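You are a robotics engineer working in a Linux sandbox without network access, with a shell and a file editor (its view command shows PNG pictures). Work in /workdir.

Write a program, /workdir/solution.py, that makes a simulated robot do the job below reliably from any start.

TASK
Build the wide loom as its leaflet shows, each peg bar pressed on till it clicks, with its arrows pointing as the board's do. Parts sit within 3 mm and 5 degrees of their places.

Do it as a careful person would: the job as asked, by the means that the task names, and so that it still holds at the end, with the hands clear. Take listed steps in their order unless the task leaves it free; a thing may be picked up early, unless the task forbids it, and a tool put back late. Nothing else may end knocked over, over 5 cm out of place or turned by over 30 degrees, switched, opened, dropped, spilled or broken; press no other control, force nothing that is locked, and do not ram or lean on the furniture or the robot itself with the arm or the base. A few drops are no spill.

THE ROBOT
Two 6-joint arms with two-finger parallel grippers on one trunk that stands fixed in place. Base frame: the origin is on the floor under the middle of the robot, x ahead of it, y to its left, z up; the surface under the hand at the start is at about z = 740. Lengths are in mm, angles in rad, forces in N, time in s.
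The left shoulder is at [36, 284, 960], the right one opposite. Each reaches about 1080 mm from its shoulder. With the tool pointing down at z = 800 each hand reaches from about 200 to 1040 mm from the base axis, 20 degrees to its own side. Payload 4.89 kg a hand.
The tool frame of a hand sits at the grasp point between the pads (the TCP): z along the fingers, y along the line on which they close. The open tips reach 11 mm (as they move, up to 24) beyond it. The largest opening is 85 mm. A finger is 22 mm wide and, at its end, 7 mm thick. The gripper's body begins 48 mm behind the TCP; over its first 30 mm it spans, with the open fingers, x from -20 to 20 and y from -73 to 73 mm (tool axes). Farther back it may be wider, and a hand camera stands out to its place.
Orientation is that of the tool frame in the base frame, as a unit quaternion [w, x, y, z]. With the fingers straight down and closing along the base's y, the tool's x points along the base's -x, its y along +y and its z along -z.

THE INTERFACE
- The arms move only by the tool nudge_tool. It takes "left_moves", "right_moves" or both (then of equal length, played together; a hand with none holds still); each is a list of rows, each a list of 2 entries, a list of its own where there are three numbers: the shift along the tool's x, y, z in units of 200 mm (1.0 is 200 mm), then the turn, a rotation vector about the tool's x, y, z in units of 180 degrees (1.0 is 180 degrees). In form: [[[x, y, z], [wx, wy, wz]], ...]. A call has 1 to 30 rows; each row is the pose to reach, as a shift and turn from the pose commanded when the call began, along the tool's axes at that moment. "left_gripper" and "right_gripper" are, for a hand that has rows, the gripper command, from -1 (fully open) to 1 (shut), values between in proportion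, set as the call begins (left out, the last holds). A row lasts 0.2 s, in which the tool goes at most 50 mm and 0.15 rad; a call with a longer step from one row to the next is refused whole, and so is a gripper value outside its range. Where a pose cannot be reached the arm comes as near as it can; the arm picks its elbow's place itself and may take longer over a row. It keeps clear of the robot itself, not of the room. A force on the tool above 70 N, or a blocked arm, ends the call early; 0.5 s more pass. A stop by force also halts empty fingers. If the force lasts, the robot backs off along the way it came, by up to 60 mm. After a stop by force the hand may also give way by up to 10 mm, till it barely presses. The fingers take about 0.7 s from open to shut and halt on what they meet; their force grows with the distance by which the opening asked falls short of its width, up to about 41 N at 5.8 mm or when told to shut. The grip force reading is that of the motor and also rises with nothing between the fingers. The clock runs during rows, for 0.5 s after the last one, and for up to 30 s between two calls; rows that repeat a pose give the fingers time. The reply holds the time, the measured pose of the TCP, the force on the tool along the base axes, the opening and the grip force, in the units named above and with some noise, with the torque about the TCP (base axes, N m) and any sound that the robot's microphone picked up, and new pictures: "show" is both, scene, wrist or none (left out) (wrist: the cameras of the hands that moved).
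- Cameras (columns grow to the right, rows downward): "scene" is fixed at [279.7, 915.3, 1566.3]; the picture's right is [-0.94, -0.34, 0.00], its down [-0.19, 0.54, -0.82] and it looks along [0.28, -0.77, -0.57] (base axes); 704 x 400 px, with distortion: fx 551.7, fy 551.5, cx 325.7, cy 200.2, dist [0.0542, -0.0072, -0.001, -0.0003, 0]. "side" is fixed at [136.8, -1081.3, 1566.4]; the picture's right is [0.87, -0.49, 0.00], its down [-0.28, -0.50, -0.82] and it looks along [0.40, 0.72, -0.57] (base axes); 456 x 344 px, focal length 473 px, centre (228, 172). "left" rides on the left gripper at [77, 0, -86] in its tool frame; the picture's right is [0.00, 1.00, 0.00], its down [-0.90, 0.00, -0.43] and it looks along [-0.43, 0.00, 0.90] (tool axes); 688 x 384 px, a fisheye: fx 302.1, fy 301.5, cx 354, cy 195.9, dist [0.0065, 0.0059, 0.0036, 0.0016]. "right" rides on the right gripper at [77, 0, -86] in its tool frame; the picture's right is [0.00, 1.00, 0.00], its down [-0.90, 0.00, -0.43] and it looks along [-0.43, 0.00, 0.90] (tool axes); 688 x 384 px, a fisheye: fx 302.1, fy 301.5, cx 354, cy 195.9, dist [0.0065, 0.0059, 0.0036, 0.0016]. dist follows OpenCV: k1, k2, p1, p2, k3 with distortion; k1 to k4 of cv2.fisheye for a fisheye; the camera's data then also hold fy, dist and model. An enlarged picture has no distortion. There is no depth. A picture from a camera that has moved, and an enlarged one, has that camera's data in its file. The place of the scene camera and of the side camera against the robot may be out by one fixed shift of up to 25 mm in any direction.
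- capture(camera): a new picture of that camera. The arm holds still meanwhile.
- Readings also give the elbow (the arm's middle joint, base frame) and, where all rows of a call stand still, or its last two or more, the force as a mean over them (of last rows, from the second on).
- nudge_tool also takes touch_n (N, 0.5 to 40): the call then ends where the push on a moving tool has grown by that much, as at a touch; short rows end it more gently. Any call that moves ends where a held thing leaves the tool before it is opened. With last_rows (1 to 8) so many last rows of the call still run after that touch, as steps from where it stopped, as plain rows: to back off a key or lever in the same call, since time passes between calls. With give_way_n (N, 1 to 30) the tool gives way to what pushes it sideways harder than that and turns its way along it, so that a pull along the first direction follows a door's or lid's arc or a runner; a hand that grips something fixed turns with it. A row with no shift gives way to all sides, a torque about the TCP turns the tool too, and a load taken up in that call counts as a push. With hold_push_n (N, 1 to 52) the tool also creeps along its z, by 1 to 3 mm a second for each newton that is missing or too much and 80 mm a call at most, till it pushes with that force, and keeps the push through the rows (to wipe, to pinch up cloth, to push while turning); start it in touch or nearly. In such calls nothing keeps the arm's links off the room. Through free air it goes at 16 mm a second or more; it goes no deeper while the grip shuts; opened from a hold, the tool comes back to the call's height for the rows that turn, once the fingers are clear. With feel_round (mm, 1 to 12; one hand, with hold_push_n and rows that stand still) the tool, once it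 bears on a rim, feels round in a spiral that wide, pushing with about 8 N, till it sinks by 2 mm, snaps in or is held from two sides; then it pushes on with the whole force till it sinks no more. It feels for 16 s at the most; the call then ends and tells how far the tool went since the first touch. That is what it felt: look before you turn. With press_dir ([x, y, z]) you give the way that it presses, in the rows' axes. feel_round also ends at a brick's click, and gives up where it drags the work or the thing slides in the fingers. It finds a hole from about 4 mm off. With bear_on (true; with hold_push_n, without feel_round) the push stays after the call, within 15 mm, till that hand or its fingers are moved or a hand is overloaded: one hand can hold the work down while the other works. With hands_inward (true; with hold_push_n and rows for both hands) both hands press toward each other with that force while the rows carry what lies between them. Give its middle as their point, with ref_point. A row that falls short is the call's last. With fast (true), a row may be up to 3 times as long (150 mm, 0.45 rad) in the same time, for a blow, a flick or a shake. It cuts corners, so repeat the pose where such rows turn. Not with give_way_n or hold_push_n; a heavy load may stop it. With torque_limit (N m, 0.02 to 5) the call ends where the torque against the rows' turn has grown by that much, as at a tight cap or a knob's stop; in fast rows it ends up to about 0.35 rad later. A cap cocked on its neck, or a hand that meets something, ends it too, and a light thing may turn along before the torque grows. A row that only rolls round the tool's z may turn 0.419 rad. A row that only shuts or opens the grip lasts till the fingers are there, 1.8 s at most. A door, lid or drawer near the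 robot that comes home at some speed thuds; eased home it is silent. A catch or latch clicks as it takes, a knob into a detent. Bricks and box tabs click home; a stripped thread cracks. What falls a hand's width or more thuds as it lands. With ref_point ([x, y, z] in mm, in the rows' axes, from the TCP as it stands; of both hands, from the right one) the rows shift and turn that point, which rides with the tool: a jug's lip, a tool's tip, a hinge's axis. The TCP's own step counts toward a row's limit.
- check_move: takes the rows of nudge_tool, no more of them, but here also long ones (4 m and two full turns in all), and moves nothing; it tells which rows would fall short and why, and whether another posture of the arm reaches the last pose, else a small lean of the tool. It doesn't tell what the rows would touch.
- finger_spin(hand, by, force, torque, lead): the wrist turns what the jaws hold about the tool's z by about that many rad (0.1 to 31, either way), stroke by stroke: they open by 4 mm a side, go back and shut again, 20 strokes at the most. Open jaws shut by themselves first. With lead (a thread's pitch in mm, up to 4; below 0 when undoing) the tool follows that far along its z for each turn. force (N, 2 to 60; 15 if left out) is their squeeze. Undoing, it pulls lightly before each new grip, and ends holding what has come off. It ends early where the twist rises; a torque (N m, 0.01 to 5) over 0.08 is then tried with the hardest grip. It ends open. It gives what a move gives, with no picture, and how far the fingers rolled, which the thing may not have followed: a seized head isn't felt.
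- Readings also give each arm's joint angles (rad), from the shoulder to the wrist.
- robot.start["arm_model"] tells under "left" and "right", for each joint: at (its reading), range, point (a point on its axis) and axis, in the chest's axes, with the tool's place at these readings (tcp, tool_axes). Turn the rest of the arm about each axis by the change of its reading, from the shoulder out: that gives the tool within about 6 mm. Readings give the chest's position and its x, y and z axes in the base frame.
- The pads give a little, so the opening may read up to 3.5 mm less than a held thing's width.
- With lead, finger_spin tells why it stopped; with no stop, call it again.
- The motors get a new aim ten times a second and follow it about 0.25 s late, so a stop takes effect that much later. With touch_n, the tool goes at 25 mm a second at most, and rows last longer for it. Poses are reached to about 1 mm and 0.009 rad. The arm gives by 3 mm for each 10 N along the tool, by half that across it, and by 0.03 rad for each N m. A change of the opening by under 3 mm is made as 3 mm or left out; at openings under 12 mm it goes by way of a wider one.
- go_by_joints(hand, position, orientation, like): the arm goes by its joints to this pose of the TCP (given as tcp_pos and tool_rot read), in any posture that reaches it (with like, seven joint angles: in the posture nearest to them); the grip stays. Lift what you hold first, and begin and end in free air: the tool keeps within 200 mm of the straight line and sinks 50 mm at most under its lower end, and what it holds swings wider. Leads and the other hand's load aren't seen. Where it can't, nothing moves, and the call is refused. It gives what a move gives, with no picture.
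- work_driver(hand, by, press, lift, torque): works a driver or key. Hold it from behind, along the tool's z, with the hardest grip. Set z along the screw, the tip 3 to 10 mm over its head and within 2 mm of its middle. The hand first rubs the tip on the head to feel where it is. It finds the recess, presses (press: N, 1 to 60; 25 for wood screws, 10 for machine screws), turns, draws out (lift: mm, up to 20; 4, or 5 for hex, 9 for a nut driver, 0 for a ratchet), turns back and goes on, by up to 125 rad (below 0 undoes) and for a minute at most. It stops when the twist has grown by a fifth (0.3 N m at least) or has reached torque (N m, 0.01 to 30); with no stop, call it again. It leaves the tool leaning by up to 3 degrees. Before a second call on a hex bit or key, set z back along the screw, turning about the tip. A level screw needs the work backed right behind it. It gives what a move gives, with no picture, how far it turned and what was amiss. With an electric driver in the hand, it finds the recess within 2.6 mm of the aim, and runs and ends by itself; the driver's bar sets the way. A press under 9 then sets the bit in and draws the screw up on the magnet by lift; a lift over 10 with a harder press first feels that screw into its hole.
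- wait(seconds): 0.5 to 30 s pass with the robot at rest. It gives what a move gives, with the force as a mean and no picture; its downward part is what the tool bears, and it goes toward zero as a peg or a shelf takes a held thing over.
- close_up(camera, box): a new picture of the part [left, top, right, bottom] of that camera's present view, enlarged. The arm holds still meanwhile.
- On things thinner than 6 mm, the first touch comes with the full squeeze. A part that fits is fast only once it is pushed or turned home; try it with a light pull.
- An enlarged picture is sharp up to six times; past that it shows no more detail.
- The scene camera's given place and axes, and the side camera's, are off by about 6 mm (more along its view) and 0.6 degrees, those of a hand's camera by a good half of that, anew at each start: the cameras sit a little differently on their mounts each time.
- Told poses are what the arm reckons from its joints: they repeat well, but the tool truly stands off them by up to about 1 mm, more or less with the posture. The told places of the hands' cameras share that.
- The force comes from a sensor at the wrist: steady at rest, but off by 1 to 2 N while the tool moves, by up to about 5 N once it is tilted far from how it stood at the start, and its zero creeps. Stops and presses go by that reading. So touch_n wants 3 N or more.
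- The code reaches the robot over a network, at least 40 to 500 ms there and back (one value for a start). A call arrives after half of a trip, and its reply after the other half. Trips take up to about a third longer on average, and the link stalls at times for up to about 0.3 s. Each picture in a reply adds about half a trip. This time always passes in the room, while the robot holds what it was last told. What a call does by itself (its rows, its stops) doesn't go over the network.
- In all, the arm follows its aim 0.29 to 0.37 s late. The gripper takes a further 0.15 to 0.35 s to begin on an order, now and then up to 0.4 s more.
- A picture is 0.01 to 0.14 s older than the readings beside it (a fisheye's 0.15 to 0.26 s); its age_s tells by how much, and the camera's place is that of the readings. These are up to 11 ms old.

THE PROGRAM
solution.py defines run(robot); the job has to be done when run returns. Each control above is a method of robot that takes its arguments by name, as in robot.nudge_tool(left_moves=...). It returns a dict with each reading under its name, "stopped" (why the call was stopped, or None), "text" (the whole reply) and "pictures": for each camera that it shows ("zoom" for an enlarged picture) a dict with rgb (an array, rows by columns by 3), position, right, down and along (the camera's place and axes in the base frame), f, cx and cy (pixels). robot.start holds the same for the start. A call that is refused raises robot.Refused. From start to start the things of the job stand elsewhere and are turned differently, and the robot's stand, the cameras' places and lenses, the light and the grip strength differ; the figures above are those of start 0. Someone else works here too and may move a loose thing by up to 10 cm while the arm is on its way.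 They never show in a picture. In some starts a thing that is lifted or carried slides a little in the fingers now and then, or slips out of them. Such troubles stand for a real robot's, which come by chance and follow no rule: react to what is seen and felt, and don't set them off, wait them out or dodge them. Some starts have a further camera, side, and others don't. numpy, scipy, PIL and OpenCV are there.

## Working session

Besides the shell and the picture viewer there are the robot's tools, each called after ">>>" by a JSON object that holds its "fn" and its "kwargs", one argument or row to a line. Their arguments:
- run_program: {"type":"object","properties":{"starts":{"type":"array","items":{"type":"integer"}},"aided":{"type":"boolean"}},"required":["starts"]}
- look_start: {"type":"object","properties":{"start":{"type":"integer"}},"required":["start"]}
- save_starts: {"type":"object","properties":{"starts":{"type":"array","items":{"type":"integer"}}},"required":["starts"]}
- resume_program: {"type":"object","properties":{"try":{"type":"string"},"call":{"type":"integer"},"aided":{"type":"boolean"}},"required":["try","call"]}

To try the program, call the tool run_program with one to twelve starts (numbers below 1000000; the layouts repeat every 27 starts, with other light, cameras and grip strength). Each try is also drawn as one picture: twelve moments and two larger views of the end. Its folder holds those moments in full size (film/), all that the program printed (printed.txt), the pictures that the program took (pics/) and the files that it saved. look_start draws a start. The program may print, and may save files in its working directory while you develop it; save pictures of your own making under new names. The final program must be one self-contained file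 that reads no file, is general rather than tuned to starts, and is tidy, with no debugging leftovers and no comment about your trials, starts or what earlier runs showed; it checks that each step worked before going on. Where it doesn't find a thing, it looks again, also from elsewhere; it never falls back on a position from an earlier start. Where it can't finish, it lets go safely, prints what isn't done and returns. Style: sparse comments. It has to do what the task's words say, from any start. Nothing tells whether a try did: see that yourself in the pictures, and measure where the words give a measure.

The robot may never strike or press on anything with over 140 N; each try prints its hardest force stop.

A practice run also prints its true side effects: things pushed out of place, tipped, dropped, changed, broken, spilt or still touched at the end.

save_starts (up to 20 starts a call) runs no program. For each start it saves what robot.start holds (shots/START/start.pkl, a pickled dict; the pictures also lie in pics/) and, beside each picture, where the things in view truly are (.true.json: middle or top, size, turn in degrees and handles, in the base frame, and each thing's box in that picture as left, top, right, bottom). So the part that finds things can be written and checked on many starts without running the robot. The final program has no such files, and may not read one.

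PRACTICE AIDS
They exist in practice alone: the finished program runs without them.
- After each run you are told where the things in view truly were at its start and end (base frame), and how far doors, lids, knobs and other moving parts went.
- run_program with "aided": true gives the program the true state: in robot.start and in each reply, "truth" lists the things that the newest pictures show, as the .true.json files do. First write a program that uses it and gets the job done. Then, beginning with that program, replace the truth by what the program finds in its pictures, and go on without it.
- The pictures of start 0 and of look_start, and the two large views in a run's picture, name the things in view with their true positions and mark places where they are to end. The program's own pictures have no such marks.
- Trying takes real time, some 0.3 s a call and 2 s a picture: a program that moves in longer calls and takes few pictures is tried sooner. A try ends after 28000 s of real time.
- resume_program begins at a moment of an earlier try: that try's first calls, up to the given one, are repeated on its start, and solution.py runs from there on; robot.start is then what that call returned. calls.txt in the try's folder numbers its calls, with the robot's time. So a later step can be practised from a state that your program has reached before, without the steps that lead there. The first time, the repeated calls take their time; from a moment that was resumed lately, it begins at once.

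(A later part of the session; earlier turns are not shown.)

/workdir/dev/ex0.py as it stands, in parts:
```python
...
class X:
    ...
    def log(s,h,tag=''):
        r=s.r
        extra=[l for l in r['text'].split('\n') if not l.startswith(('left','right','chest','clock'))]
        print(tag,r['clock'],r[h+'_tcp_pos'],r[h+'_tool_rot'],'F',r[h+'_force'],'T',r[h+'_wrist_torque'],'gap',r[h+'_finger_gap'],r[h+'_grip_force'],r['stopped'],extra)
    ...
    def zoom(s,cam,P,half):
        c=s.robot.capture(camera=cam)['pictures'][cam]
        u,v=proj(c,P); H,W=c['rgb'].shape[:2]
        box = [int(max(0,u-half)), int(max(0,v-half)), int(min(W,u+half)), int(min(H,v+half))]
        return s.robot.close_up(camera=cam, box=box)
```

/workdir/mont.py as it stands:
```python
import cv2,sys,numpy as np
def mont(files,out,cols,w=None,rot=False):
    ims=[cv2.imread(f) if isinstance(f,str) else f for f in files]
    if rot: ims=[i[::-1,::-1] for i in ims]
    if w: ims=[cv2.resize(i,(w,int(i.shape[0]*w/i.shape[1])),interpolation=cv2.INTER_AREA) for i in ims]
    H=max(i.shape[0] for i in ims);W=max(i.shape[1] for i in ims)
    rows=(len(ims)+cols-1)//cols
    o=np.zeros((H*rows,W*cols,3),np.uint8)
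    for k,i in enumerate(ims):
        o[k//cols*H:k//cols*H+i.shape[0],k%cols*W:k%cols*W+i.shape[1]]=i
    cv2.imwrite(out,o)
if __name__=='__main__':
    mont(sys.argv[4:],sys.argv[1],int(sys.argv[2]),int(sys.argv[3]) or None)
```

```bash
cd /workdir; ls runs/008_start2/pics/ | grep zoom.png | tr '\n' ' '; cat runs/008_start2/pics/$(ls runs/008_start2/pics/ | grep zoom.json | head -1); python3 -c "
from mont import *
import glob
f=sorted(glob.glob('runs/008_start2/pics/*zoom.png'))
mont([f[0],f[-5],f[-4],f[-3],f[-2],f[-1]],'pics/a.png',3,560)
"
```

```text
003_zoom.png 006_zoom.png 008_zoom.png 011_zoom.png 013_zoom.png 016_zoom.png 019_zoom.png 022_zoom.png 026_zoom.png 028_zoom.png 031_zoom.png 033_zoom.png 036_zoom.png 038_zoom.png 042_zoom.png 045_zoom.png 049_zoom.png 054_zoom.png 059_zoom.png 061_zoom.png 064_zoom.png {"position": [621.5, -27.4, 1045.4], "right": [-0.0007, 1.0, 0.0002], "down": [0.9033, 0.0005, 0.429], "along": [0.429, 0.0005, -0.9033], "f": 391.7, "cx": 343.9, "cy": 353.5, "age_s": 0.177}
```

View /workdir/pics/a.png

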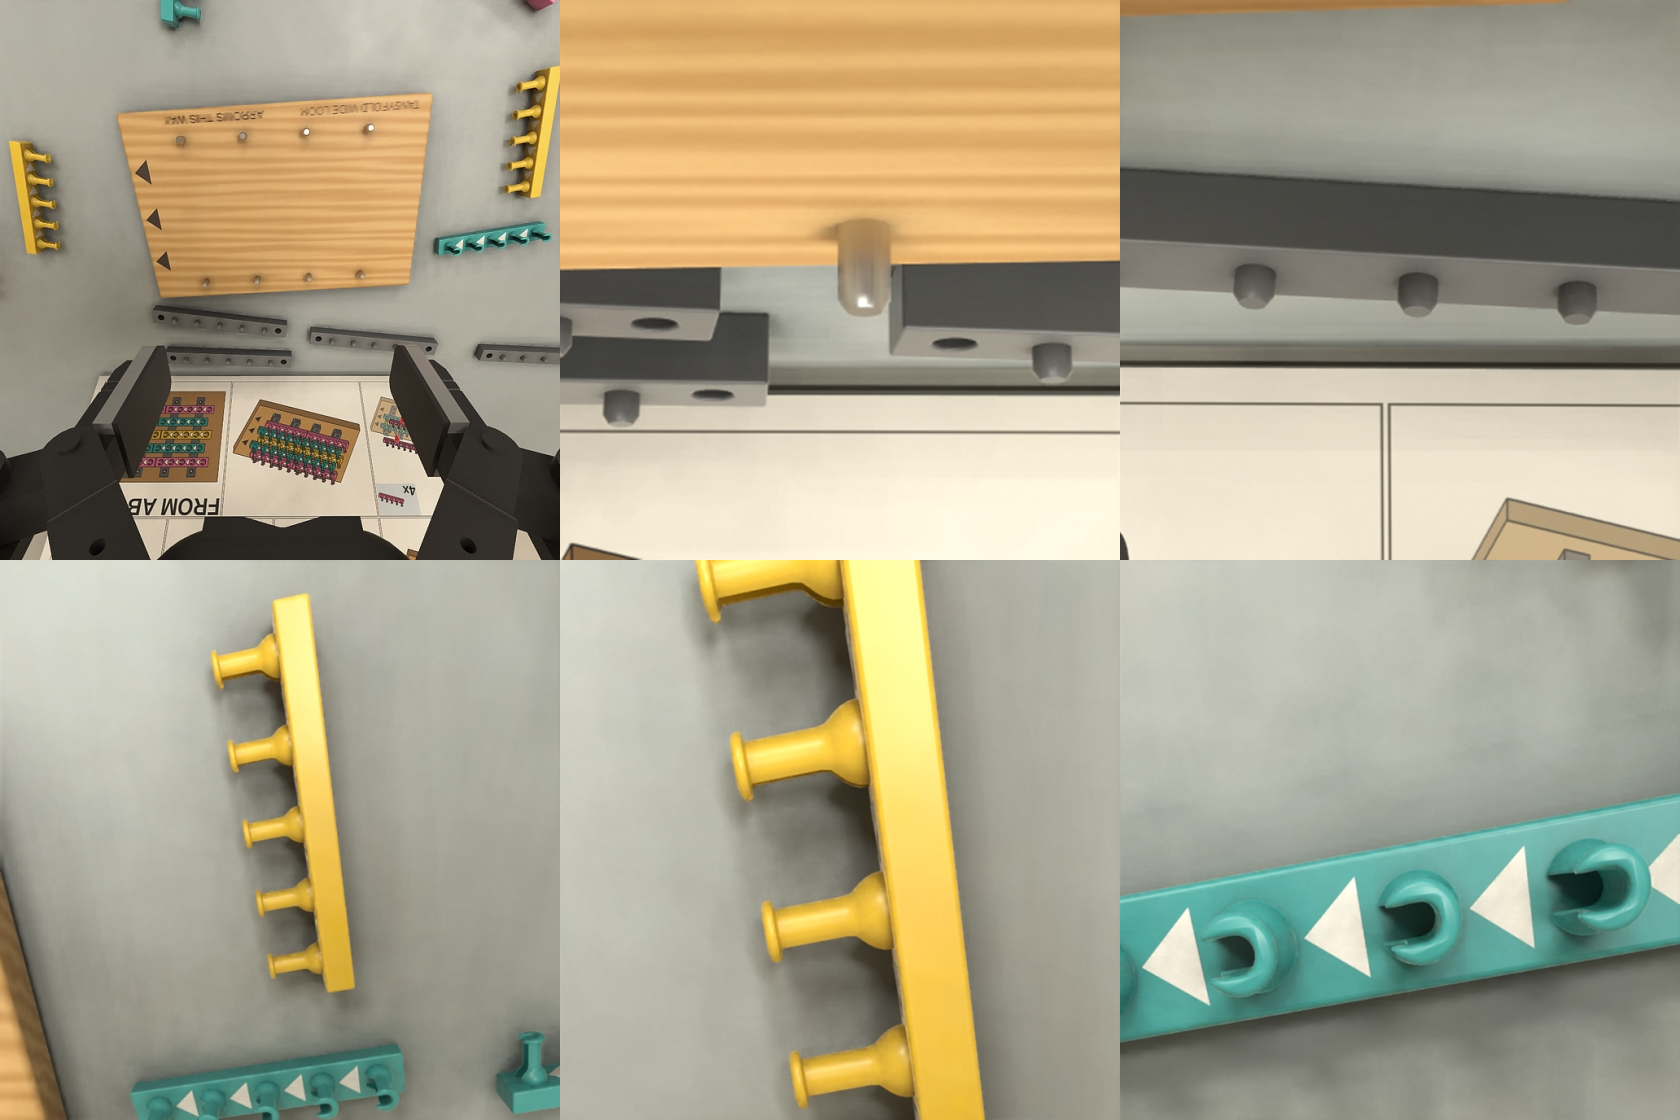

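```bash
cd /workdir/dev; cat > p1_geom.py <<'E'
"""Builds the wide loom: four stud rails on the board, then the yellow, teal and pink peg bars.

Lengths are in mm. A pose is a 4 x 4 matrix in the base frame. A part's x axis runs along it
(for the board and the bars: the way the arrows point) and its origin is the middle of its underside.
"""
import itertools

import cv2
import numpy as np
from scipy import ndimage
from scipy.spatial.transform import Rotation

TABLE_Z = 740.0
BOARD_THICK, RAIL_THICK, BAR_THICK, BAR_HEIGHT = 20.0, 12.0, 9.0, 26.0
RAIL_PLACES = (-75.0, -25.0, 25.0, 75.0)
BAR_PLACES = {
    'yellow': [(x, 0.0) for x in (-55.0, 45.0)],
    'teal': [(x, y) for y in (-24.0, 24.0) for x in (-45.0, 55.0)],
    'pink': [(x, y) for y in (-48.0, 48.0) for x in (-55.0, 45.0)],
}
PEGS = (-40.0, -20.0, 0.0, 20.0, 40.0)
UP = np.array([0.0, 0.0, 1.0])


# ---------------------------------------------------------------- poses

def frame(rotation=None, origin=(0, 0, 0)):
    pose = np.eye(4)
    if rotation is not None:
        pose[:3, :3] = rotation
    pose[:3, 3] = origin
    return pose


def shift(x=0.0, y=0.0, z=0.0):
    return frame(None, (x, y, z))


def turn(vector):
    return frame(cv2.Rodrigues(np.asarray(vector, float))[0])


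def turn_x(degrees):
    return turn((np.radians(degrees), 0, 0))


def turn_y(degrees):
    return turn((0, np.radians(degrees), 0))


def turn_z(degrees):
    return turn((0, 0, np.radians(degrees)))


def rotvec(pose):
    return Rotation.from_matrix(pose[:3, :3]).as_rotvec()


def inverse(pose):
    return frame(pose[:3, :3].T, -pose[:3, :3].T @ pose[:3, 3])


def apply(pose, points):
    return np.asarray(points, float) @ pose[:3, :3].T + pose[:3, 3]


def heading(pose):
    return np.degrees(np.arctan2(pose[1, 0], pose[0, 0]))


def apart(a, b):
    """Distance (mm) and angle (degrees) between two poses."""
    return np.linalg.norm(a[:3, 3] - b[:3, 3]), np.degrees(np.linalg.norm(rotvec(inverse(a) @ b)))


def unit(vectors):
    return vectors / np.maximum(np.linalg.norm(vectors, axis=-1, keepdims=True), 1e-9)


DOWN = turn_y(180)


# ---------------------------------------------------------------- shapes

def block(low, high, bevel=0.0):
    low, high = np.array(low, float), np.array(high, float)
    signs = np.array(list(itertools.product((-1, 1), repeat=3)))
    insets = bevel * (1 - np.eye(3)) if bevel else np.zeros((1, 3))
    return np.vstack([(low + high) / 2 + signs * ((high - low) / 2 - inset) for inset in insets])


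def ring(x, z, radius, count=14, front=np.inf):
    angles = np.arange(count) * 2 * np.pi / count
    return np.column_stack([x + np.minimum(radius * np.cos(angles), front), radius * np.sin(angles), np.full(count, z)])


def arrow(x, y, z, length, width):
    return np.array([[x, y - width / 2, z], [x + length, y, z], [x, y + width / 2, z]])


class Shape:
    """Convex solids (the body first), flat marks on the body's top, and the colour contrasts that show them."""

    def __init__(self, solids, marks, body_contrast, mark_contrast):
        self.solids, self.marks = solids, marks
        self.body_contrast, self.mark_contrast = np.array(body_contrast, float), np.array(mark_contrast, float)
        points = np.vstack(solids)
        self.low, self.high = points.min(0), points.max(0)
        self.corners = block(self.low, self.high)
        self.middle = (self.low + self.high) / 2


def bar_shape(contrast):
    solids = [block((-49.5, -8, 0), (49.5, 8, BAR_THICK), 0.4)]
    for x in PEGS:
        solids.append(np.vstack([ring(x, 9, 5.5, front=4.4), ring(x, 11.5, 5.0, front=4.2), ring(x, 14.5, 3.3, front=2.5)]))
        solids.append(np.vstack([ring(x, z, 3.2, front=2.4) for z in (14, 24)]))
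        solids.append(np.vstack([ring(x, z, 4.4, front=3.4) for z in (24.2, 25.8)]))
    marks = [arrow(x + 6.5, 0, BAR_THICK, 7.2, 12) for x in PEGS[:-1]]
    return Shape(solids, marks, contrast, -np.array(contrast))


def rail_shape():
    solids = [block((-72, -8, 0), (72, 8, RAIL_THICK))]
    solids += [np.vstack([ring(x, 12, 3), ring(x, 15, 3), ring(x, 17, 2.1)]) for x in (-48, -24, 0, 24, 48)]
    return Shape(solids, [ring(x, RAIL_THICK, 3.6, 20) for x in (-64, 64)], [-1 / 3] * 3, [-1 / 3] * 3)


def board_shape():
    solids = [block((-125, -82.5, 0), (125, 82.5, BOARD_THICK), 0.4)]
    solids += [np.vstack([ring(x, 20, 3, 8), ring(x, 30, 3, 8)]) + (0, y, 0) for x in RAIL_PLACES for y in (-64, 64)]
    return Shape(solids, [arrow(107, y, BOARD_THICK, 12, 20) for y in (-40, 0, 40)], (1, 0, -1), [-1 / 3] * 3)


SHAPES = {'board': board_shape(), 'rail': rail_shape(), 'yellow': bar_shape((0, 1, -1)),
          'teal': bar_shape((-1, 0.5, 0.5)), 'pink': bar_shape((0.5, -1, 0.5))}
E
cat > p2_fit.py <<'E'


# ---------------------------------------------------------------- fitting shapes to pictures

def camera_pose(picture):
    axes = np.column_stack([picture['right'], picture['down'], picture['along']])
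    left, _, right = np.linalg.svd(axes)
    return frame(left @ right, picture['position'])


class View:
    """An enlarged picture, the corrected pose of its camera and the pixels that the hand hides."""

    def __init__(self, picture, mount, hand_solids=()):
        self.rgb = np.asarray(picture['rgb'], np.float32)
        self.told = camera_pose(picture)
        self.f, self.centre = picture['f'], np.array([picture['cx'], picture['cy']])
        self.set_mount(mount)
        self.hidden = self.mask(hand_solids)

    def set_mount(self, mount):
        self.pose = self.told @ mount
        self.eye = self.pose[:3, 3]

    def project(self, points):
        local = (points - self.eye) @ self.pose[:3, :3]
        return local[..., :2] / np.maximum(local[..., 2:], 1.0) * self.f + self.centre

    def mask(self, solids):
        mask = np.zeros(self.rgb.shape[:2], np.uint8)
        for solid in solids:
            if ((solid - self.eye) @ self.pose[:3, 2]).min() > 1.0:
                cv2.fillConvexPoly(mask, cv2.convexHull(np.clip(self.project(solid), -2e4, 2e4).astype(np.int32)), 1)
        return mask

    def sample(self, pixels, image=None, outside=0):
        pixels = np.atleast_3d(pixels[None] if pixels.ndim == 2 else pixels).astype(np.float32)
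        if image is None:
            return cv2.remap(self.rgb, pixels, None, cv2.INTER_LINEAR, borderMode=cv2.BORDER_REPLICATE)
        return cv2.remap(image, pixels, None, cv2.INTER_NEAREST, borderValue=outside)

    def sees(self, points):
        return self.sample(self.project(points), self.hidden, 1).reshape(points.shape[:-1]) == 0


def flatten(points, eye):
    """Where the lines of sight to the points cross a level plane 100 mm under the eye."""
    return (points[:, :2] - eye[:2]) * (100 / np.maximum(eye[2] - points[:, 2:], 1.0))


def contour(solid, eye):
    return solid[cv2.convexHull(flatten(solid, eye).astype(np.float32), returnPoints=False)[:, 0]]


def covered(points, loop, eye, margin):
    corners = flatten(loop, eye)
    sides = unit(np.roll(corners, -1, 0) - corners)
    normals = np.column_stack([sides[:, 1], -sides[:, 0]])
    return (flatten(points, eye) @ normals.T - (corners * normals).sum(1)).max(1) < margin


def walk(loop, spacing):
    """Evenly spaced points round a loop, with their directions."""
    sides = np.roll(loop, -1, 0) - loop
    lengths = np.linalg.norm(sides, axis=1)
    ends = np.cumsum(lengths)
    at = np.arange(spacing / 2, ends[-1], spacing)
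    index = np.searchsorted(ends, at)
    directions = unit(sides[index])
    return loop[index] + directions * (at - ends[index] + lengths[index])[:, None], directions


def outline(shape, pose, eye, screens=(), spacing=1.5, whole=False):
    """The edge points of a shape that the eye sees: place, direction and whether they belong to a mark.

    Pegs, studs and pins only hide edges, unless whole is set. Screens are other solids in the way."""
    loops = [contour(apply(pose, solid), eye) for solid in shape.solids]
    others = [contour(solid, eye) for solid in screens]
    edges = [(loop, loops[:i] + loops[i + 1:], False) for i, loop in enumerate(loops if whole else loops[:1])]
    if unit(eye - apply(pose, (0, 0, shape.marks[0][0, 2]))) @ pose[:3, 2] > 0.4:
        edges += [(contour(apply(pose, mark), eye), loops[1:], True) for mark in shape.marks]
    found = []
    for loop, hiding, is_mark in edges:
        points, directions = walk(loop, spacing * (0.6 if is_mark else 1.0))
        reach = np.abs(flatten(loop, eye) - flatten(loop, eye).mean(0)).max()
        keep = np.ones(len(points), bool)
        for other in hiding + others:
            keep &= ~covered(points, other, eye, 0.6 * 100 / (eye[2] - loop[0, 2]))
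        found.append(np.column_stack([points, directions, np.full(len(points), is_mark)])[keep])
    found = np.vstack(found)
    return found[:, :3], found[:, 3:6], found[:, 6] > 0


def find_edges(view, shape, pose, reach, screens=(), whole=False):
    """For each visible edge point: its place, the direction in which moving it moves its image outward, and how
    far out (mm) the edge in the picture lies, NaN where there is none."""
    distance = np.linalg.norm(pose[:3, 3] - view.eye)
    spacing = max(1.2, 3 * distance / view.f, (shape.high[0] - shape.low[0]) / 110)
    points, directions, is_mark = outline(shape, pose, view.eye, screens, spacing, whole)
    outward = unit(np.cross(points - view.eye, directions))
    if len(points):
        keep = view.sees(points + outward * (reach + 0.5)) & view.sees(points - outward * (reach + 0.5))
        points, directions, is_mark, outward = points[keep], directions[keep], is_mark[keep], outward[keep]
    if not len(points):
        return points, outward, np.zeros(0)
    pixels = view.project(points)
    along = unit(view.project(points + 0.1 * directions) - pixels)
    normals = np.column_stack([along[:, 1], -along[:, 0]])
    scale = ((view.project(points + 0.1 * outward) - pixels) * normals).sum(1) / 0.1
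    normals, scale = normals * np.sign(scale)[:, None], np.abs(scale)
    span = int(np.ceil(reach * np.median(scale))) + 1
    steps = np.arange(-span - 4, span + 5)
    grid = pixels[:, None] + steps[:, None] * normals[:, None]
    profile = sum(view.sample(grid + k * along[:, None]) for k in (-1, 0, 1)) / 3
    contrast = np.where(is_mark[:, None], shape.mark_contrast, shape.body_contrast)
    level = (np.log(profile + 12) * contrast[:, None]).sum(2)
    drop = (level[:, 2:-6] + level[:, 3:-5] - level[:, 5:-3] - level[:, 6:-2]) / 2
    best = np.argmax(np.minimum(drop, 0.6 + 0.2 * drop) * (1 - 0.4 * (steps[4:-4] / span) ** 2), 1)
    rows = np.arange(len(points))
    window = profile[rows[:, None], best[:, None] + np.arange(1, 8)]
    change = np.diff((window * (window[:, -2] - window[:, 1])[:, None]).sum(2), axis=1)
    change = np.maximum(change - 0.3 * change.max(1, keepdims=True), 0) + 1e-9
    offset = (best - span + change @ np.arange(-2.5, 3) / change.sum(1)) / scale
    offset[(drop[rows, best] < 0.07) | (best == 0) | (best == 2 * span)] = np.nan
    return points, outward, offset


def weights(misfit, scale):
    return np.nan_to_num(1 / (1 + (misfit / scale) ** 2) ** 2)


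def nudged(pose, step, pivot):
    return frame(None, pivot + step[:3]) @ turn(step[3:]) @ frame(None, -pivot) @ pose


ON_TABLE = (50, 50, 0.05, 0.0002, 0.0002, 1.0)


def fit(view, shape, pose, reaches, freedom=ON_TABLE, screens=(), whole=False):
    """Moves a shape till its edges meet the picture's. Freedom is how far (mm, rad, base axes) it may be off.

    Returns the pose, the share of the visible edge points that agree with it, and their number."""
    moved = np.zeros(6)
    stiffness = np.diag(1 / np.array(freedom, float) ** 2) * 0.5
    for reach in reaches:
        points, outward, offset = find_edges(view, shape, pose, reach, screens, whole)
        if np.isfinite(offset).sum() < 12:
            return pose, 0.0, len(points)
        pivot = apply(pose, shape.middle)
        slopes = np.hstack([outward, np.cross(points - pivot, outward)])
        pixel = np.linalg.norm(pivot - view.eye) / view.f
        step = np.zeros(6)
        for scale in np.maximum(reach * np.array([1.5, 0.8, 0.5, 0.35]), 1.2 * pixel):
            weighted = slopes.T * weights(offset - slopes @ step, scale)
            step = np.linalg.solve(weighted @ slopes + stiffness, weighted @ np.nan_to_num(offset) - stiffness @ moved)
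        pose, moved = nudged(pose, step, pivot), moved + step
    return pose, np.mean(np.abs(offset - slopes @ step) < 0.25 + 0.9 * pixel), len(points)


def calibrate(views, board):
    """The camera's true pose in its told frame, from views of the board that the hand took at several turns."""
    mount = np.eye(4)
    moved = np.zeros(9)
    stiffness = np.diag(1 / np.array([4, 4, 4, 0.01, 0.01, 0.01, 50, 50, 1.0]) ** 2)
    for reach in (6, 4, 2.5, 1.5, 1.0, 1.0):
        slopes, offsets = [], []
        for view in views:
            view.set_mount(mount)
            points, outward, offset = find_edges(view, SHAPES['board'], board, reach)
            by_camera = np.hstack([outward @ view.pose[:3, :3], np.cross(points - view.eye, outward) @ view.pose[:3, :3]])
            slopes.append(np.hstack([-by_camera, outward[:, :2], np.cross(points - board[:3, 3], outward)[:, 2:]]))
            offsets.append(offset)
        slopes, offset, step = np.vstack(slopes), np.concatenate(offsets), np.zeros(9)
        for scale in np.maximum(reach * np.array([1.5, 0.8, 0.5]), 0.8):
            weighted = slopes.T * weights(offset - slopes @ step, scale)
            step = np.linalg.solve(weighted @ slopes + stiffness, weighted @ np.nan_to_num(offset) - stiffness @ moved)
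        moved += step
        mount = mount @ shift(*step[:3]) @ turn(step[3:6])
        board = nudged(board, np.array([step[6], step[7], 0, 0, 0, step[8]]), board[:3, 3])
    return mount, board, np.mean(np.abs(offset - slopes @ step) < 0.8)
E
cat > util.py <<'E'
import json,glob,cv2,numpy as np,sys,os
sys.path.insert(0,'/workdir')
from mont import mont
def load(*parts):
    g={}
    exec(compile(''.join(open('/workdir/dev/'+p).read() for p in parts),'parts','exec'),g)
    return g
def pic(f):
    d=json.load(open(f.replace('.png','.json')))
    d={k:(np.array(v) if isinstance(v,list) else v) for k,v in d.items()}
    d['rgb']=cv2.imread(f)[:,:,::-1].copy()
    return d
def ortho(view,pose,xr,yr,z,res):
    xs=np.arange(xr[0],xr[1],res);ys=np.arange(yr[1],yr[0],-res)
    P=np.stack(list(np.meshgrid(xs,ys))+[np.full((len(ys),len(xs)),z)],-1)
    W=P@pose[:3,:3].T+pose[:3,3]
    return view.sample(view.project(W))[:,:,::-1].astype(np.uint8)
E
cat > t_cal.py <<'E'
from util import *
globals().update(load('p1_geom.py','p2_fit.py'))
fs=sorted(glob.glob('/workdir/runs/008_start2/pics/*zoom.png'))
b0=shift(679,-28,740)@turn_z(-87)
import pickle
M={}
for name,idx in (('right',range(0,8)),('left',range(8,16))):
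    V=[View(pic(fs[i]),np.eye(4)) for i in idx]
    for sub in ([0,1,2,5],[1,3,4,6],range(8)):
        m,b,q=calibrate([V[i] for i in sub],b0)
        print(name,m[:3,3].round(2),np.degrees(rotvec(m)).round(3),b[:3,3].round(2),round(heading(b),2),q)
    M[name]=(m,b)
    for v in V:
        v.set_mount(m)
        p,q,n=fit(v,SHAPES['board'],b,(2,1,1),(5,5,5,.05,.05,.05))
        d=inverse(b)@p
        print('   ',d[:3,3].round(2),np.degrees(rotvec(d)).round(2),round(q,2),n)
    if name=='right':
        v=V[3];p,q,n=fit(v,SHAPES['board'],b,(2,1,1),(5,5,5,.05,.05,.05))
        im=ortho(v,p,(-130,130),(-90,90),20,0.2)
        for mk in SHAPES['board'].marks+[SHAPES['board'].solids[0]]+SHAPES['board'].solids[1:]:
            h=cv2.convexHull((np.column_stack([(mk[:,0]+130)/.2,(90-mk[:,1])/.2])*16).astype(np.int32))
            cv2.polylines(im,[h],True,(0,255,0),1,cv2.LINE_AA,4)
        cv2.imwrite('/workdir/pics/a.png',im)
pickle.dump(M,open('cal2.pkl','wb'))
E
python3 t_cal.py
```

```text
right [-0.73 -0.32 -3.74] [-0.049  0.287  0.138] [678.39 -27.33 740.  ] -86.6 0.8045479155387114
right [-0.25 -0.86 -3.59] [-0.139  0.237  0.032] [678.25 -27.16 740.  ] -86.5 0.7879955947136564
right [-0.61 -0.53 -3.69] [-0.08   0.269  0.154] [678.34 -27.24 740.  ] -86.62 0.7917130144605117
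    [-0.07  0.04 -0.28] [-0.25 -0.23 -0.03] 0.82 449
    [ 0.08  0.06 -0.18] [-0.41  0.02  0.01] 0.82 473
    [0.05 0.1  0.21] [-0.1  -0.06 -0.05] 0.82 478
    [0.07 0.15 0.29] [-0.13  0.03  0.07] 0.76 384
    [-0.43 -0.08  0.26] [-0.12 -0.16  0.02] 0.77 479
    [-0.04  0.17 -0.33] [-0.07 -0.26  0.04] 0.8 446
    [-0.06 -0.13  0.06] [-0.22 -0.01 -0.03] 0.82 479
    [-0.21 -0.01 -0.98] [-0.31 -0.24 -0.07] 0.83 399
left [ -3.79   0.05 -13.22] [0.016 0.334 0.186] [678.62 -28.02 740.  ] -86.95 0.7954422137818774
left [ -3.12  -0.37 -13.3 ] [-0.075  0.189  0.198] [678.57 -28.09 740.  ] -87.0 0.778987479586282
left [ -3.14  -0.14 -13.27] [-0.024  0.214  0.125] [678.6  -28.06 740.  ] -86.94 0.7832361920621704
    [0.17 0.16 0.04] [-0.14 -0.11  0.  ] 0.81 441
    [-0.17 -0.03 -0.53] [-0.06 -0.24  0.04] 0.82 468
    [-0.16  0.07  0.27] [-0.2  -0.04  0.04] 0.81 479
    [0.05 0.02 0.11] [-0.07 -0.09 -0.09] 0.74 419
    [-0.01 -0.05  0.26] [-0.21 -0.01  0.06] 0.77 479
    [ 0.09 -0.05 -0.08] [-0.39  0.11 -0.08] 0.78 453
    [ 0.   -0.03 -0.3 ] [-0.28 -0.07  0.02] 0.82 470
    [-0.31  0.06 -0.75] [-0.21 -0.1  -0.03] 0.81 391
```

View /workdir/pics/a.png

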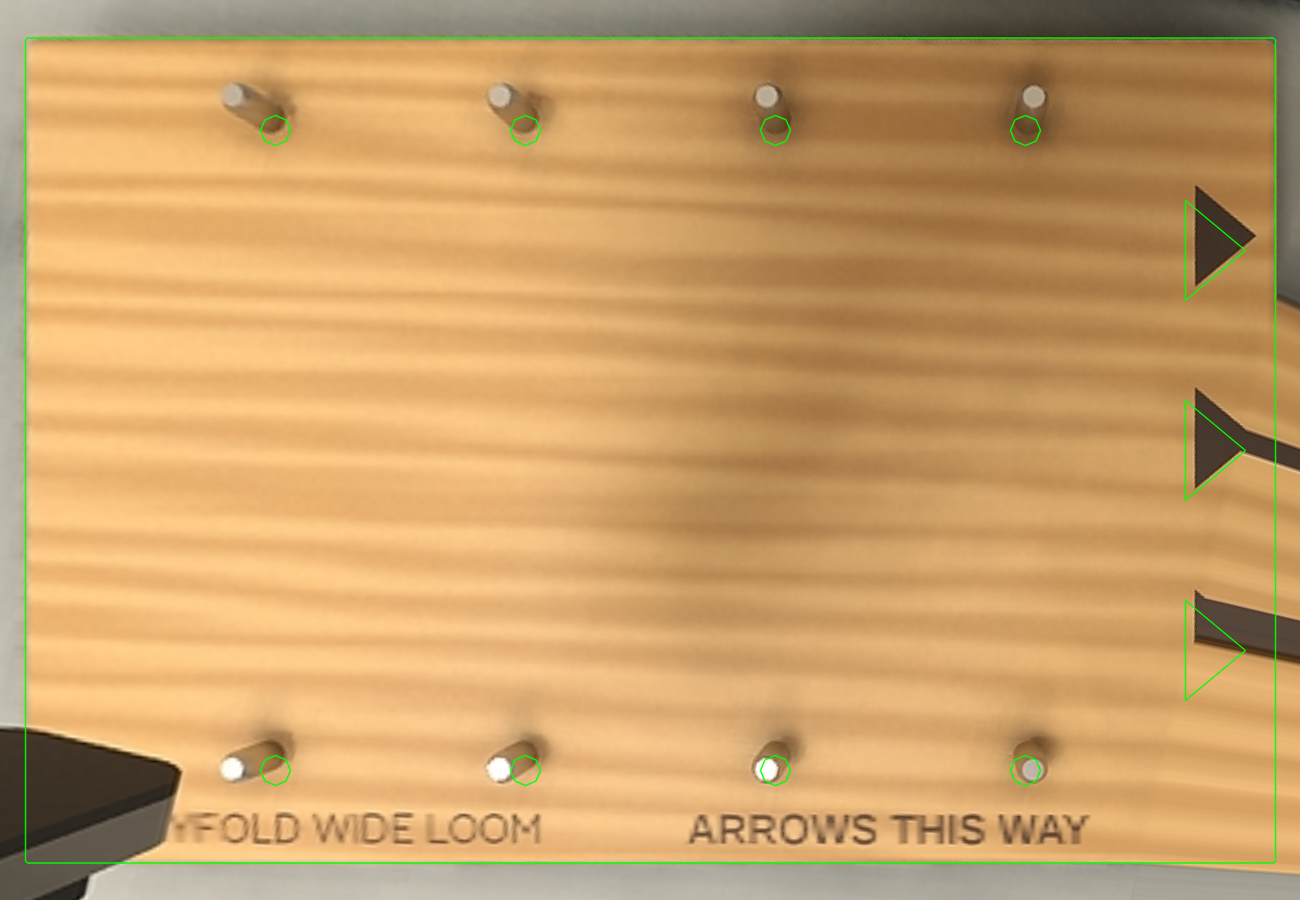

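```bash
cd /workdir/dev; sed -i 's/block((-125, -82.5, 0), (125, 82.5, BOARD_THICK), 0.4)/block((-125, -85, 0), (125, 80, BOARD_THICK), 0.4)/; s/arrow(107, y/arrow(109, y/' p1_geom.py; sed -i 's/stiffness = np.diag(1 \/ np.array(\[4, 4, 4,/stiffness = np.diag(1 \/ np.array([5, 5, 12,/' p2_fit.py
sed -i 's/b0=shift(679,-28,740)@turn_z(-87)/b0=shift(679,-28,740)@turn_z(-87)@shift(0,2.5,0)/' t_cal.py; python3 t_cal.py | cut -c1-100
cat > t_geo.py <<'E'
from util import *
import pickle
globals().update(load('p1_geom.py','p2_fit.py'))
fs=sorted(glob.glob('/workdir/runs/008_start2/pics/*zoom.png'))
M=pickle.load(open('cal2.pkl','rb'))
def resid(v,shape,p,whole=False):
    pts,out,off=find_edges(v,shape,p,1.5,whole=whole)
    L=apply(inverse(p),pts);O=out@p[:3,:3]
    keys={}
    for l,o,f in zip(L,O,off):
        ax=np.argmax(np.abs(o[:2]));k=(('-+'[int(o[ax]>0)]+'xy'[ax]),int(round(l[2])), 'mark' if abs(l[2]-shape.marks[0][0,2])<1e-3 and abs(l[1])<(7 if shape is not SHAPES['board'] else 60) and abs(l[0])<shape.high[0]-1 else '')
        keys.setdefault(k,[]).append(f)
    return {k:round(np.nanmedian(f),2) for k,f in sorted(keys.items()) if len(f)>5}
for name,idx in (('right',range(0,8)),('left',range(8,16))):
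    m,b=M[name]
    for i in list(idx)[::2]:
        v=View(pic(fs[i]),m)
        print(resid(v,SHAPES['board'],b))
E
python3 t_geo.py | sed 's/np.float64//g'
```

```text
right [-0.72 -0.69 -3.74] [-0.103  0.271  0.197] [680.88 -27.21 740.  ] -86.68 0.9967497291440953
right [-0.23 -1.   -3.58] [-0.161  0.236  0.021] [680.73 -27.02 740.  ] -86.51 0.981737686773658
right [-0.52 -0.74 -3.67] [-0.109  0.246  0.165] [680.82 -27.12 740.  ] -86.65 0.9854829704075935
    [-0.03  0.01 -0.22] [-0.25 -0.29 -0.02] 1.0 449
    [-0.03  0.02 -0.2 ] [-0.22 -0.11 -0.02] 1.0 473
    [-0.05  0.13  0.24] [-0.   -0.15 -0.07] 1.0 478
    [0.07 0.13 0.24] [-0.1   0.01  0.07] 0.95 376
    [-0.4  -0.15  0.29] [-0.13 -0.19  0.03] 0.97 479
    [-0.01  0.15 -0.28] [ 0.03 -0.3   0.04] 1.0 446
    [-0.12 -0.12  0.08] [-0.1  -0.06 -0.05] 1.0 479
    [-0.17 -0.02 -0.93] [-0.27 -0.32 -0.07] 1.0 399
left [ -4.14  -0.34 -13.21] [-0.048  0.402  0.185] [681.12 -27.92 740.  ] -86.95 0.9924036896364623
left [ -2.97  -0.64 -13.25] [-0.109  0.153  0.262] [681.05 -28.   740.  ] -87.08 0.9782372143634385
left [ -3.07  -0.38 -13.23] [-0.057  0.196  0.149] [681.08 -27.97 740.  ] -86.98 0.9814095449500555
    [0.15 0.15 0.02] [-0.11 -0.16  0.02] 1.0 441
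    [-0.19 -0.02 -0.51] [-0.01 -0.3   0.04] 1.0 468
    [-0.2   0.11  0.25] [-0.11 -0.07  0.01] 0.99 479
    [0.08 0.02 0.08] [-0.02 -0.14 -0.08] 0.95 420
    [-0.06 -0.1   0.26] [-0.21 -0.08  0.08] 0.97 479
    [-0.   -0.11 -0.13] [-0.23  0.02 -0.11] 0.99 454
    [-0.07 -0.03 -0.28] [-0.14 -0.16 -0.01] 1.0 471
    [-0.36  0.08 -0.79] [-0.15 -0.18 -0.01] 1.0 391
{('+x', 20, ''): (-0.02), ('+y', 20, ''): (-0.23), ('+y', 20, 'mark'): (0.37), ('-x', 20, ''): (-0.16), ('-x', 20, 'mark'): (-0.06), ('-y', 20, ''): (-0.07), ('-y', 20, 'mark'): (-0.17)}
{('+x', 20, ''): (0.21), ('+y', 20, ''): (0.2), ('+y', 20, 'mark'): (-0.13), ('-x', 20, ''): (0.01), ('-x', 20, 'mark'): (-0.0), ('-y', 20, ''): (0.01), ('-y', 20, 'mark'): (0.27)}
{('+x', 20, ''): (-0.04), ('+y', 20, ''): (-0.1), ('+y', 20, 'mark'): (0.38), ('-x', 20, ''): (0.35), ('-x', 20, 'mark'): (0.01), ('-y', 20, ''): (0.17), ('-y', 20, 'mark'): (-0.22)}
{('+x', 20, ''): (-0.12), ('+y', 20, ''): (-0.03), ('+y', 20, 'mark'): (-0.3), ('-x', 20, ''): (0.07), ('-x', 20, 'mark'): (0.06), ('-y', 20, ''): (0.17), ('-y', 20, 'mark'): (0.37)}
{('+x', 20, ''): (0.25), ('+y', 20, ''): (0.03), ('+y', 20, 'mark'): (0.6), ('-x', 20, ''): (-0.19), ('-x', 20, 'mark'): (-0.38), ('-y', 20, ''): (-0.13), ('-y', 20, 'mark'): (-0.22)}
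{('+x', 20, ''): (-0.08), ('+y', 20, ''): (0.25), ('+y', 20, 'mark'): (-0.04), ('-x', 20, ''): (0.22), ('-x', 20, 'mark'): (-0.04), ('-y', 20, ''): (0.11), ('-y', 20, 'mark'): (0.09)}
{('+x', 20, ''): (0.1), ('+y', 20, ''): (-0.1), ('+y', 20, 'mark'): (0.51), ('-x', 20, ''): (0.15), ('-x', 20, 'mark'): (-0.26), ('-y', 20, ''): (0.14), ('-y', 20, 'mark'): (-0.16)}
{('+x', 20, ''): (-0.08), ('+y', 20, ''): (0.03), ('+y', 20, 'mark'): (-0.25), ('-x', 20, ''): (-0.24), ('-x', 20, 'mark'): (0.12), ('-y', 20, ''): (-0.04), ('-y', 20, 'mark'): (0.0)}
```

```bash
cd /workdir/dev; cat > t_geo2.py <<'E'
from util import *
import pickle
globals().update(load('p1_geom.py','p2_fit.py'))
fs=sorted(glob.glob('/workdir/runs/008_start2/pics/*zoom.png'))
M=pickle.load(open('cal2.pkl','rb'))
np.set_printoptions(suppress=True,linewidth=200)
S=SHAPES['board']
for name,idx in (('right',range(0,8)),('left',range(8,16))):
    m,b=M[name]
    A=[];Y=[];K=[]
    for k,i in enumerate(idx):
        v=View(pic(fs[i]),m)
        P,O,off=find_edges(v,S,b,1.5)
        L=apply(inverse(b),P);mark=(np.abs(L[:,1])<60)&(L[:,0]>100)&(L[:,0]<123)
        Oc=O@v.pose[:3,:3];Pc=(P-v.eye)@v.pose[:3,:3]
        Ob=O@b[:3,:3]
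        J=np.column_stack([-Oc,-np.cross(Pc,Oc),O[:,:2],np.cross(P-b[:3,3],O)[:,2],
           (Oc[:,:2]*Pc[:,:2]).sum(1)/100, # focal %
           ~mark*Pc[:,2]/v.f, mark*Pc[:,2]/v.f, ~mark*O[:,2], mark*Ob[:,0], mark*Ob[:,1]])
        ok=np.isfinite(off);A.append(J[ok]);Y.append(off[ok]);K+= [k]*ok.sum()
    A=np.vstack(A);Y=np.concatenate(Y)
    for cols in (range(9),list(range(10)),list(range(9))+[10,11,12,13,14],range(15)):
        cols=list(cols);w=np.ones(len(Y))
        for it in range(6):
            x=np.linalg.lstsq(A[:,cols]*w[:,None],Y*w,rcond=None)[0];r=Y-A[:,cols]@x;w=1/(1+(r/.5)**2)
        print(name,x[:3].round(2),np.degrees(x[3:6]).round(2),x[6:8].round(2),x[9:].round(2),np.median(np.abs(r)).round(3))
E
python3 t_geo2.py; cat > t_geo3.py <<'E'
from util import *
import pickle
globals().update(load('p1_geom.py','p2_fit.py'))
fs=sorted(glob.glob('/workdir/runs/008_start2/pics/*zoom.png'))
f4='/workdir/runs/004_start2/pics/%03d_zoom.png'
M=pickle.load(open('cal2.pkl','rb'))
def draw(v,S,p,crop=None,k=2):
    im=cv2.resize(v.rgb[:,:,::-1].astype(np.uint8),None,fx=k,fy=k,interpolation=cv2.INTER_CUBIC)
    P,D,m=outline(S,p,v.eye,(),0.6,True)
    U=(v.project(P)+.5)*k-.5
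    for u in U: cv2.circle(im,tuple((u*16).astype(int)),12,(0,0,255),-1,cv2.LINE_AA,4)
    lo=np.maximum(U.min(0)-20,0).astype(int);hi=(U.max(0)+20).astype(int)
    im=im[lo[1]:hi[1],lo[0]:hi[0]]
    if im.shape[0]>im.shape[1]: im=np.rot90(im).copy()
    return im
def lying(x,y,yaw): return shift(x,y,748)@turn_z(yaw)@turn_x(90)@shift(0,0,-13)
out=[]
for f,h,kind,p in ((f4%12,'right','rail',shift(804,-92,740)@turn_z(82)),(f4%14,'right','yellow',lying(675,-247,170)),(f4%22,'left','teal',shift(711,177,740)@turn_z(-80)),(f4%24,'left','teal',shift(711,177,740)@turn_z(-80)),(fs[-1],'left','teal',shift(711,177,740)@turn_z(-80)),(f4%26,'left','teal',lying(693,310,-79)),(fs[-2],'left','yellow',lying(622,183,10)),(fs[-3],'left','yellow',lying(622,183,10))):
    v=View(pic(f),M[h][0])
    q,s,n=fit(v,SHAPES[kind],p,(3,1.5,1,.7))
    d=inverse(p)@q
    q2,s2,n=fit(v,SHAPES[kind],q,(1,.7,.7),(3,3,3,.05,.05,.05))
    d2=inverse(q)@q2
    print(kind,d[:3,3].round(2),np.degrees(rotvec(d)).round(2),round(s,2),n,'| free',d2[:3,3].round(2),np.degrees(rotvec(d2)).round(2),round(s2,2))
    out.append(draw(v,SHAPES[kind],q))
mont([out[i] for i in (0,1,2,4,5,6)],'/workdir/pics/a.png',2,950)
E
python3 t_geo3.py
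```

```text
right [0.44 0.16 0.04] [ 0.03 -0.18  0.39] [ 0.01 -0.02] [] 0.161
right [-0.18 -0.19  1.26] [-0.03  0.06 -0.11] [0.   0.01] [-0.56] 0.146
right [-2.88 -0.43  2.03] [ 0.06  1.18 -2.44] [0.01 0.13] [-0.63  0.07 -1.12 -0.89  0.06] 0.112
right [-2.83 -0.44  2.06] [ 0.06  1.16 -2.39] [0.01 0.13] [-0.02 -0.62  0.07 -1.13 -0.89  0.06] 0.112
left [-0.2   0.03  0.02] [ 0.    0.06 -0.07] [0.   0.01] [] 0.15
left [-1.63 -0.12  1.37] [-0.03  0.66 -1.42] [-0.01  0.08] [-0.59] 0.131
left [-0.46 -0.33  1.84] [ 0.06  0.19 -0.4 ] [-0.    0.05] [-0.44 -0.07 -1.21 -0.82  0.01] 0.118
left [-1.31 -0.41  2.33] [ 0.04  0.53 -1.12] [-0.01  0.09] [-0.27 -0.32 -0.06 -1.27 -0.75  0.  ] 0.115
rail [ 0.81  0.35 -0.01] [-0.    0.    0.04] 0.9 321 | free [-0.03 -0.43 -0.53] [-1.31 -0.64  0.37] 0.86
yellow [ 0.45 -0.    0.54] [-0.   -0.59 -0.  ] 0.95 154 | free [ 0.13  0.87 -0.05] [-0.31 -0.02 -1.11] 1.0
teal [ 0.54 -0.58  0.  ] [-0.   -0.   -0.67] 0.9 330 | free [-0.17 -0.66  2.02] [0.05 0.55 0.19] 1.0
teal [ 0.24 -0.84  0.  ] [ 0.   -0.   -0.65] 0.97 375 | free [-0.1   0.02  1.81] [1.61 0.74 0.03] 0.99
teal [ 0.27 -0.93  0.  ] [ 0.   -0.   -0.64] 0.91 242 | free [-0.06 -0.06  1.9 ] [-0.01  0.29 -0.02] 0.99
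teal [ 1.22  0.01 -0.44] [ 0.   -0.34  0.  ] 0.9 341 | free [-0.44  2.36  1.88] [ 1.85  0.8  -0.89] 1.0
yellow [ 0.02 -0.   -0.29] [ 0.  -0.1  0. ] 0.7 80 | free [ 0.   -0.03 -0.26] [ 1.99 -0.01  0.08] 1.0
yellow [ 0.44 -0.   -0.21] [ 0.   -0.15  0.  ] 0.95 154 | free [-0.55  1.28  0.02] [ 1.18 -0.1   0.94] 0.96
```

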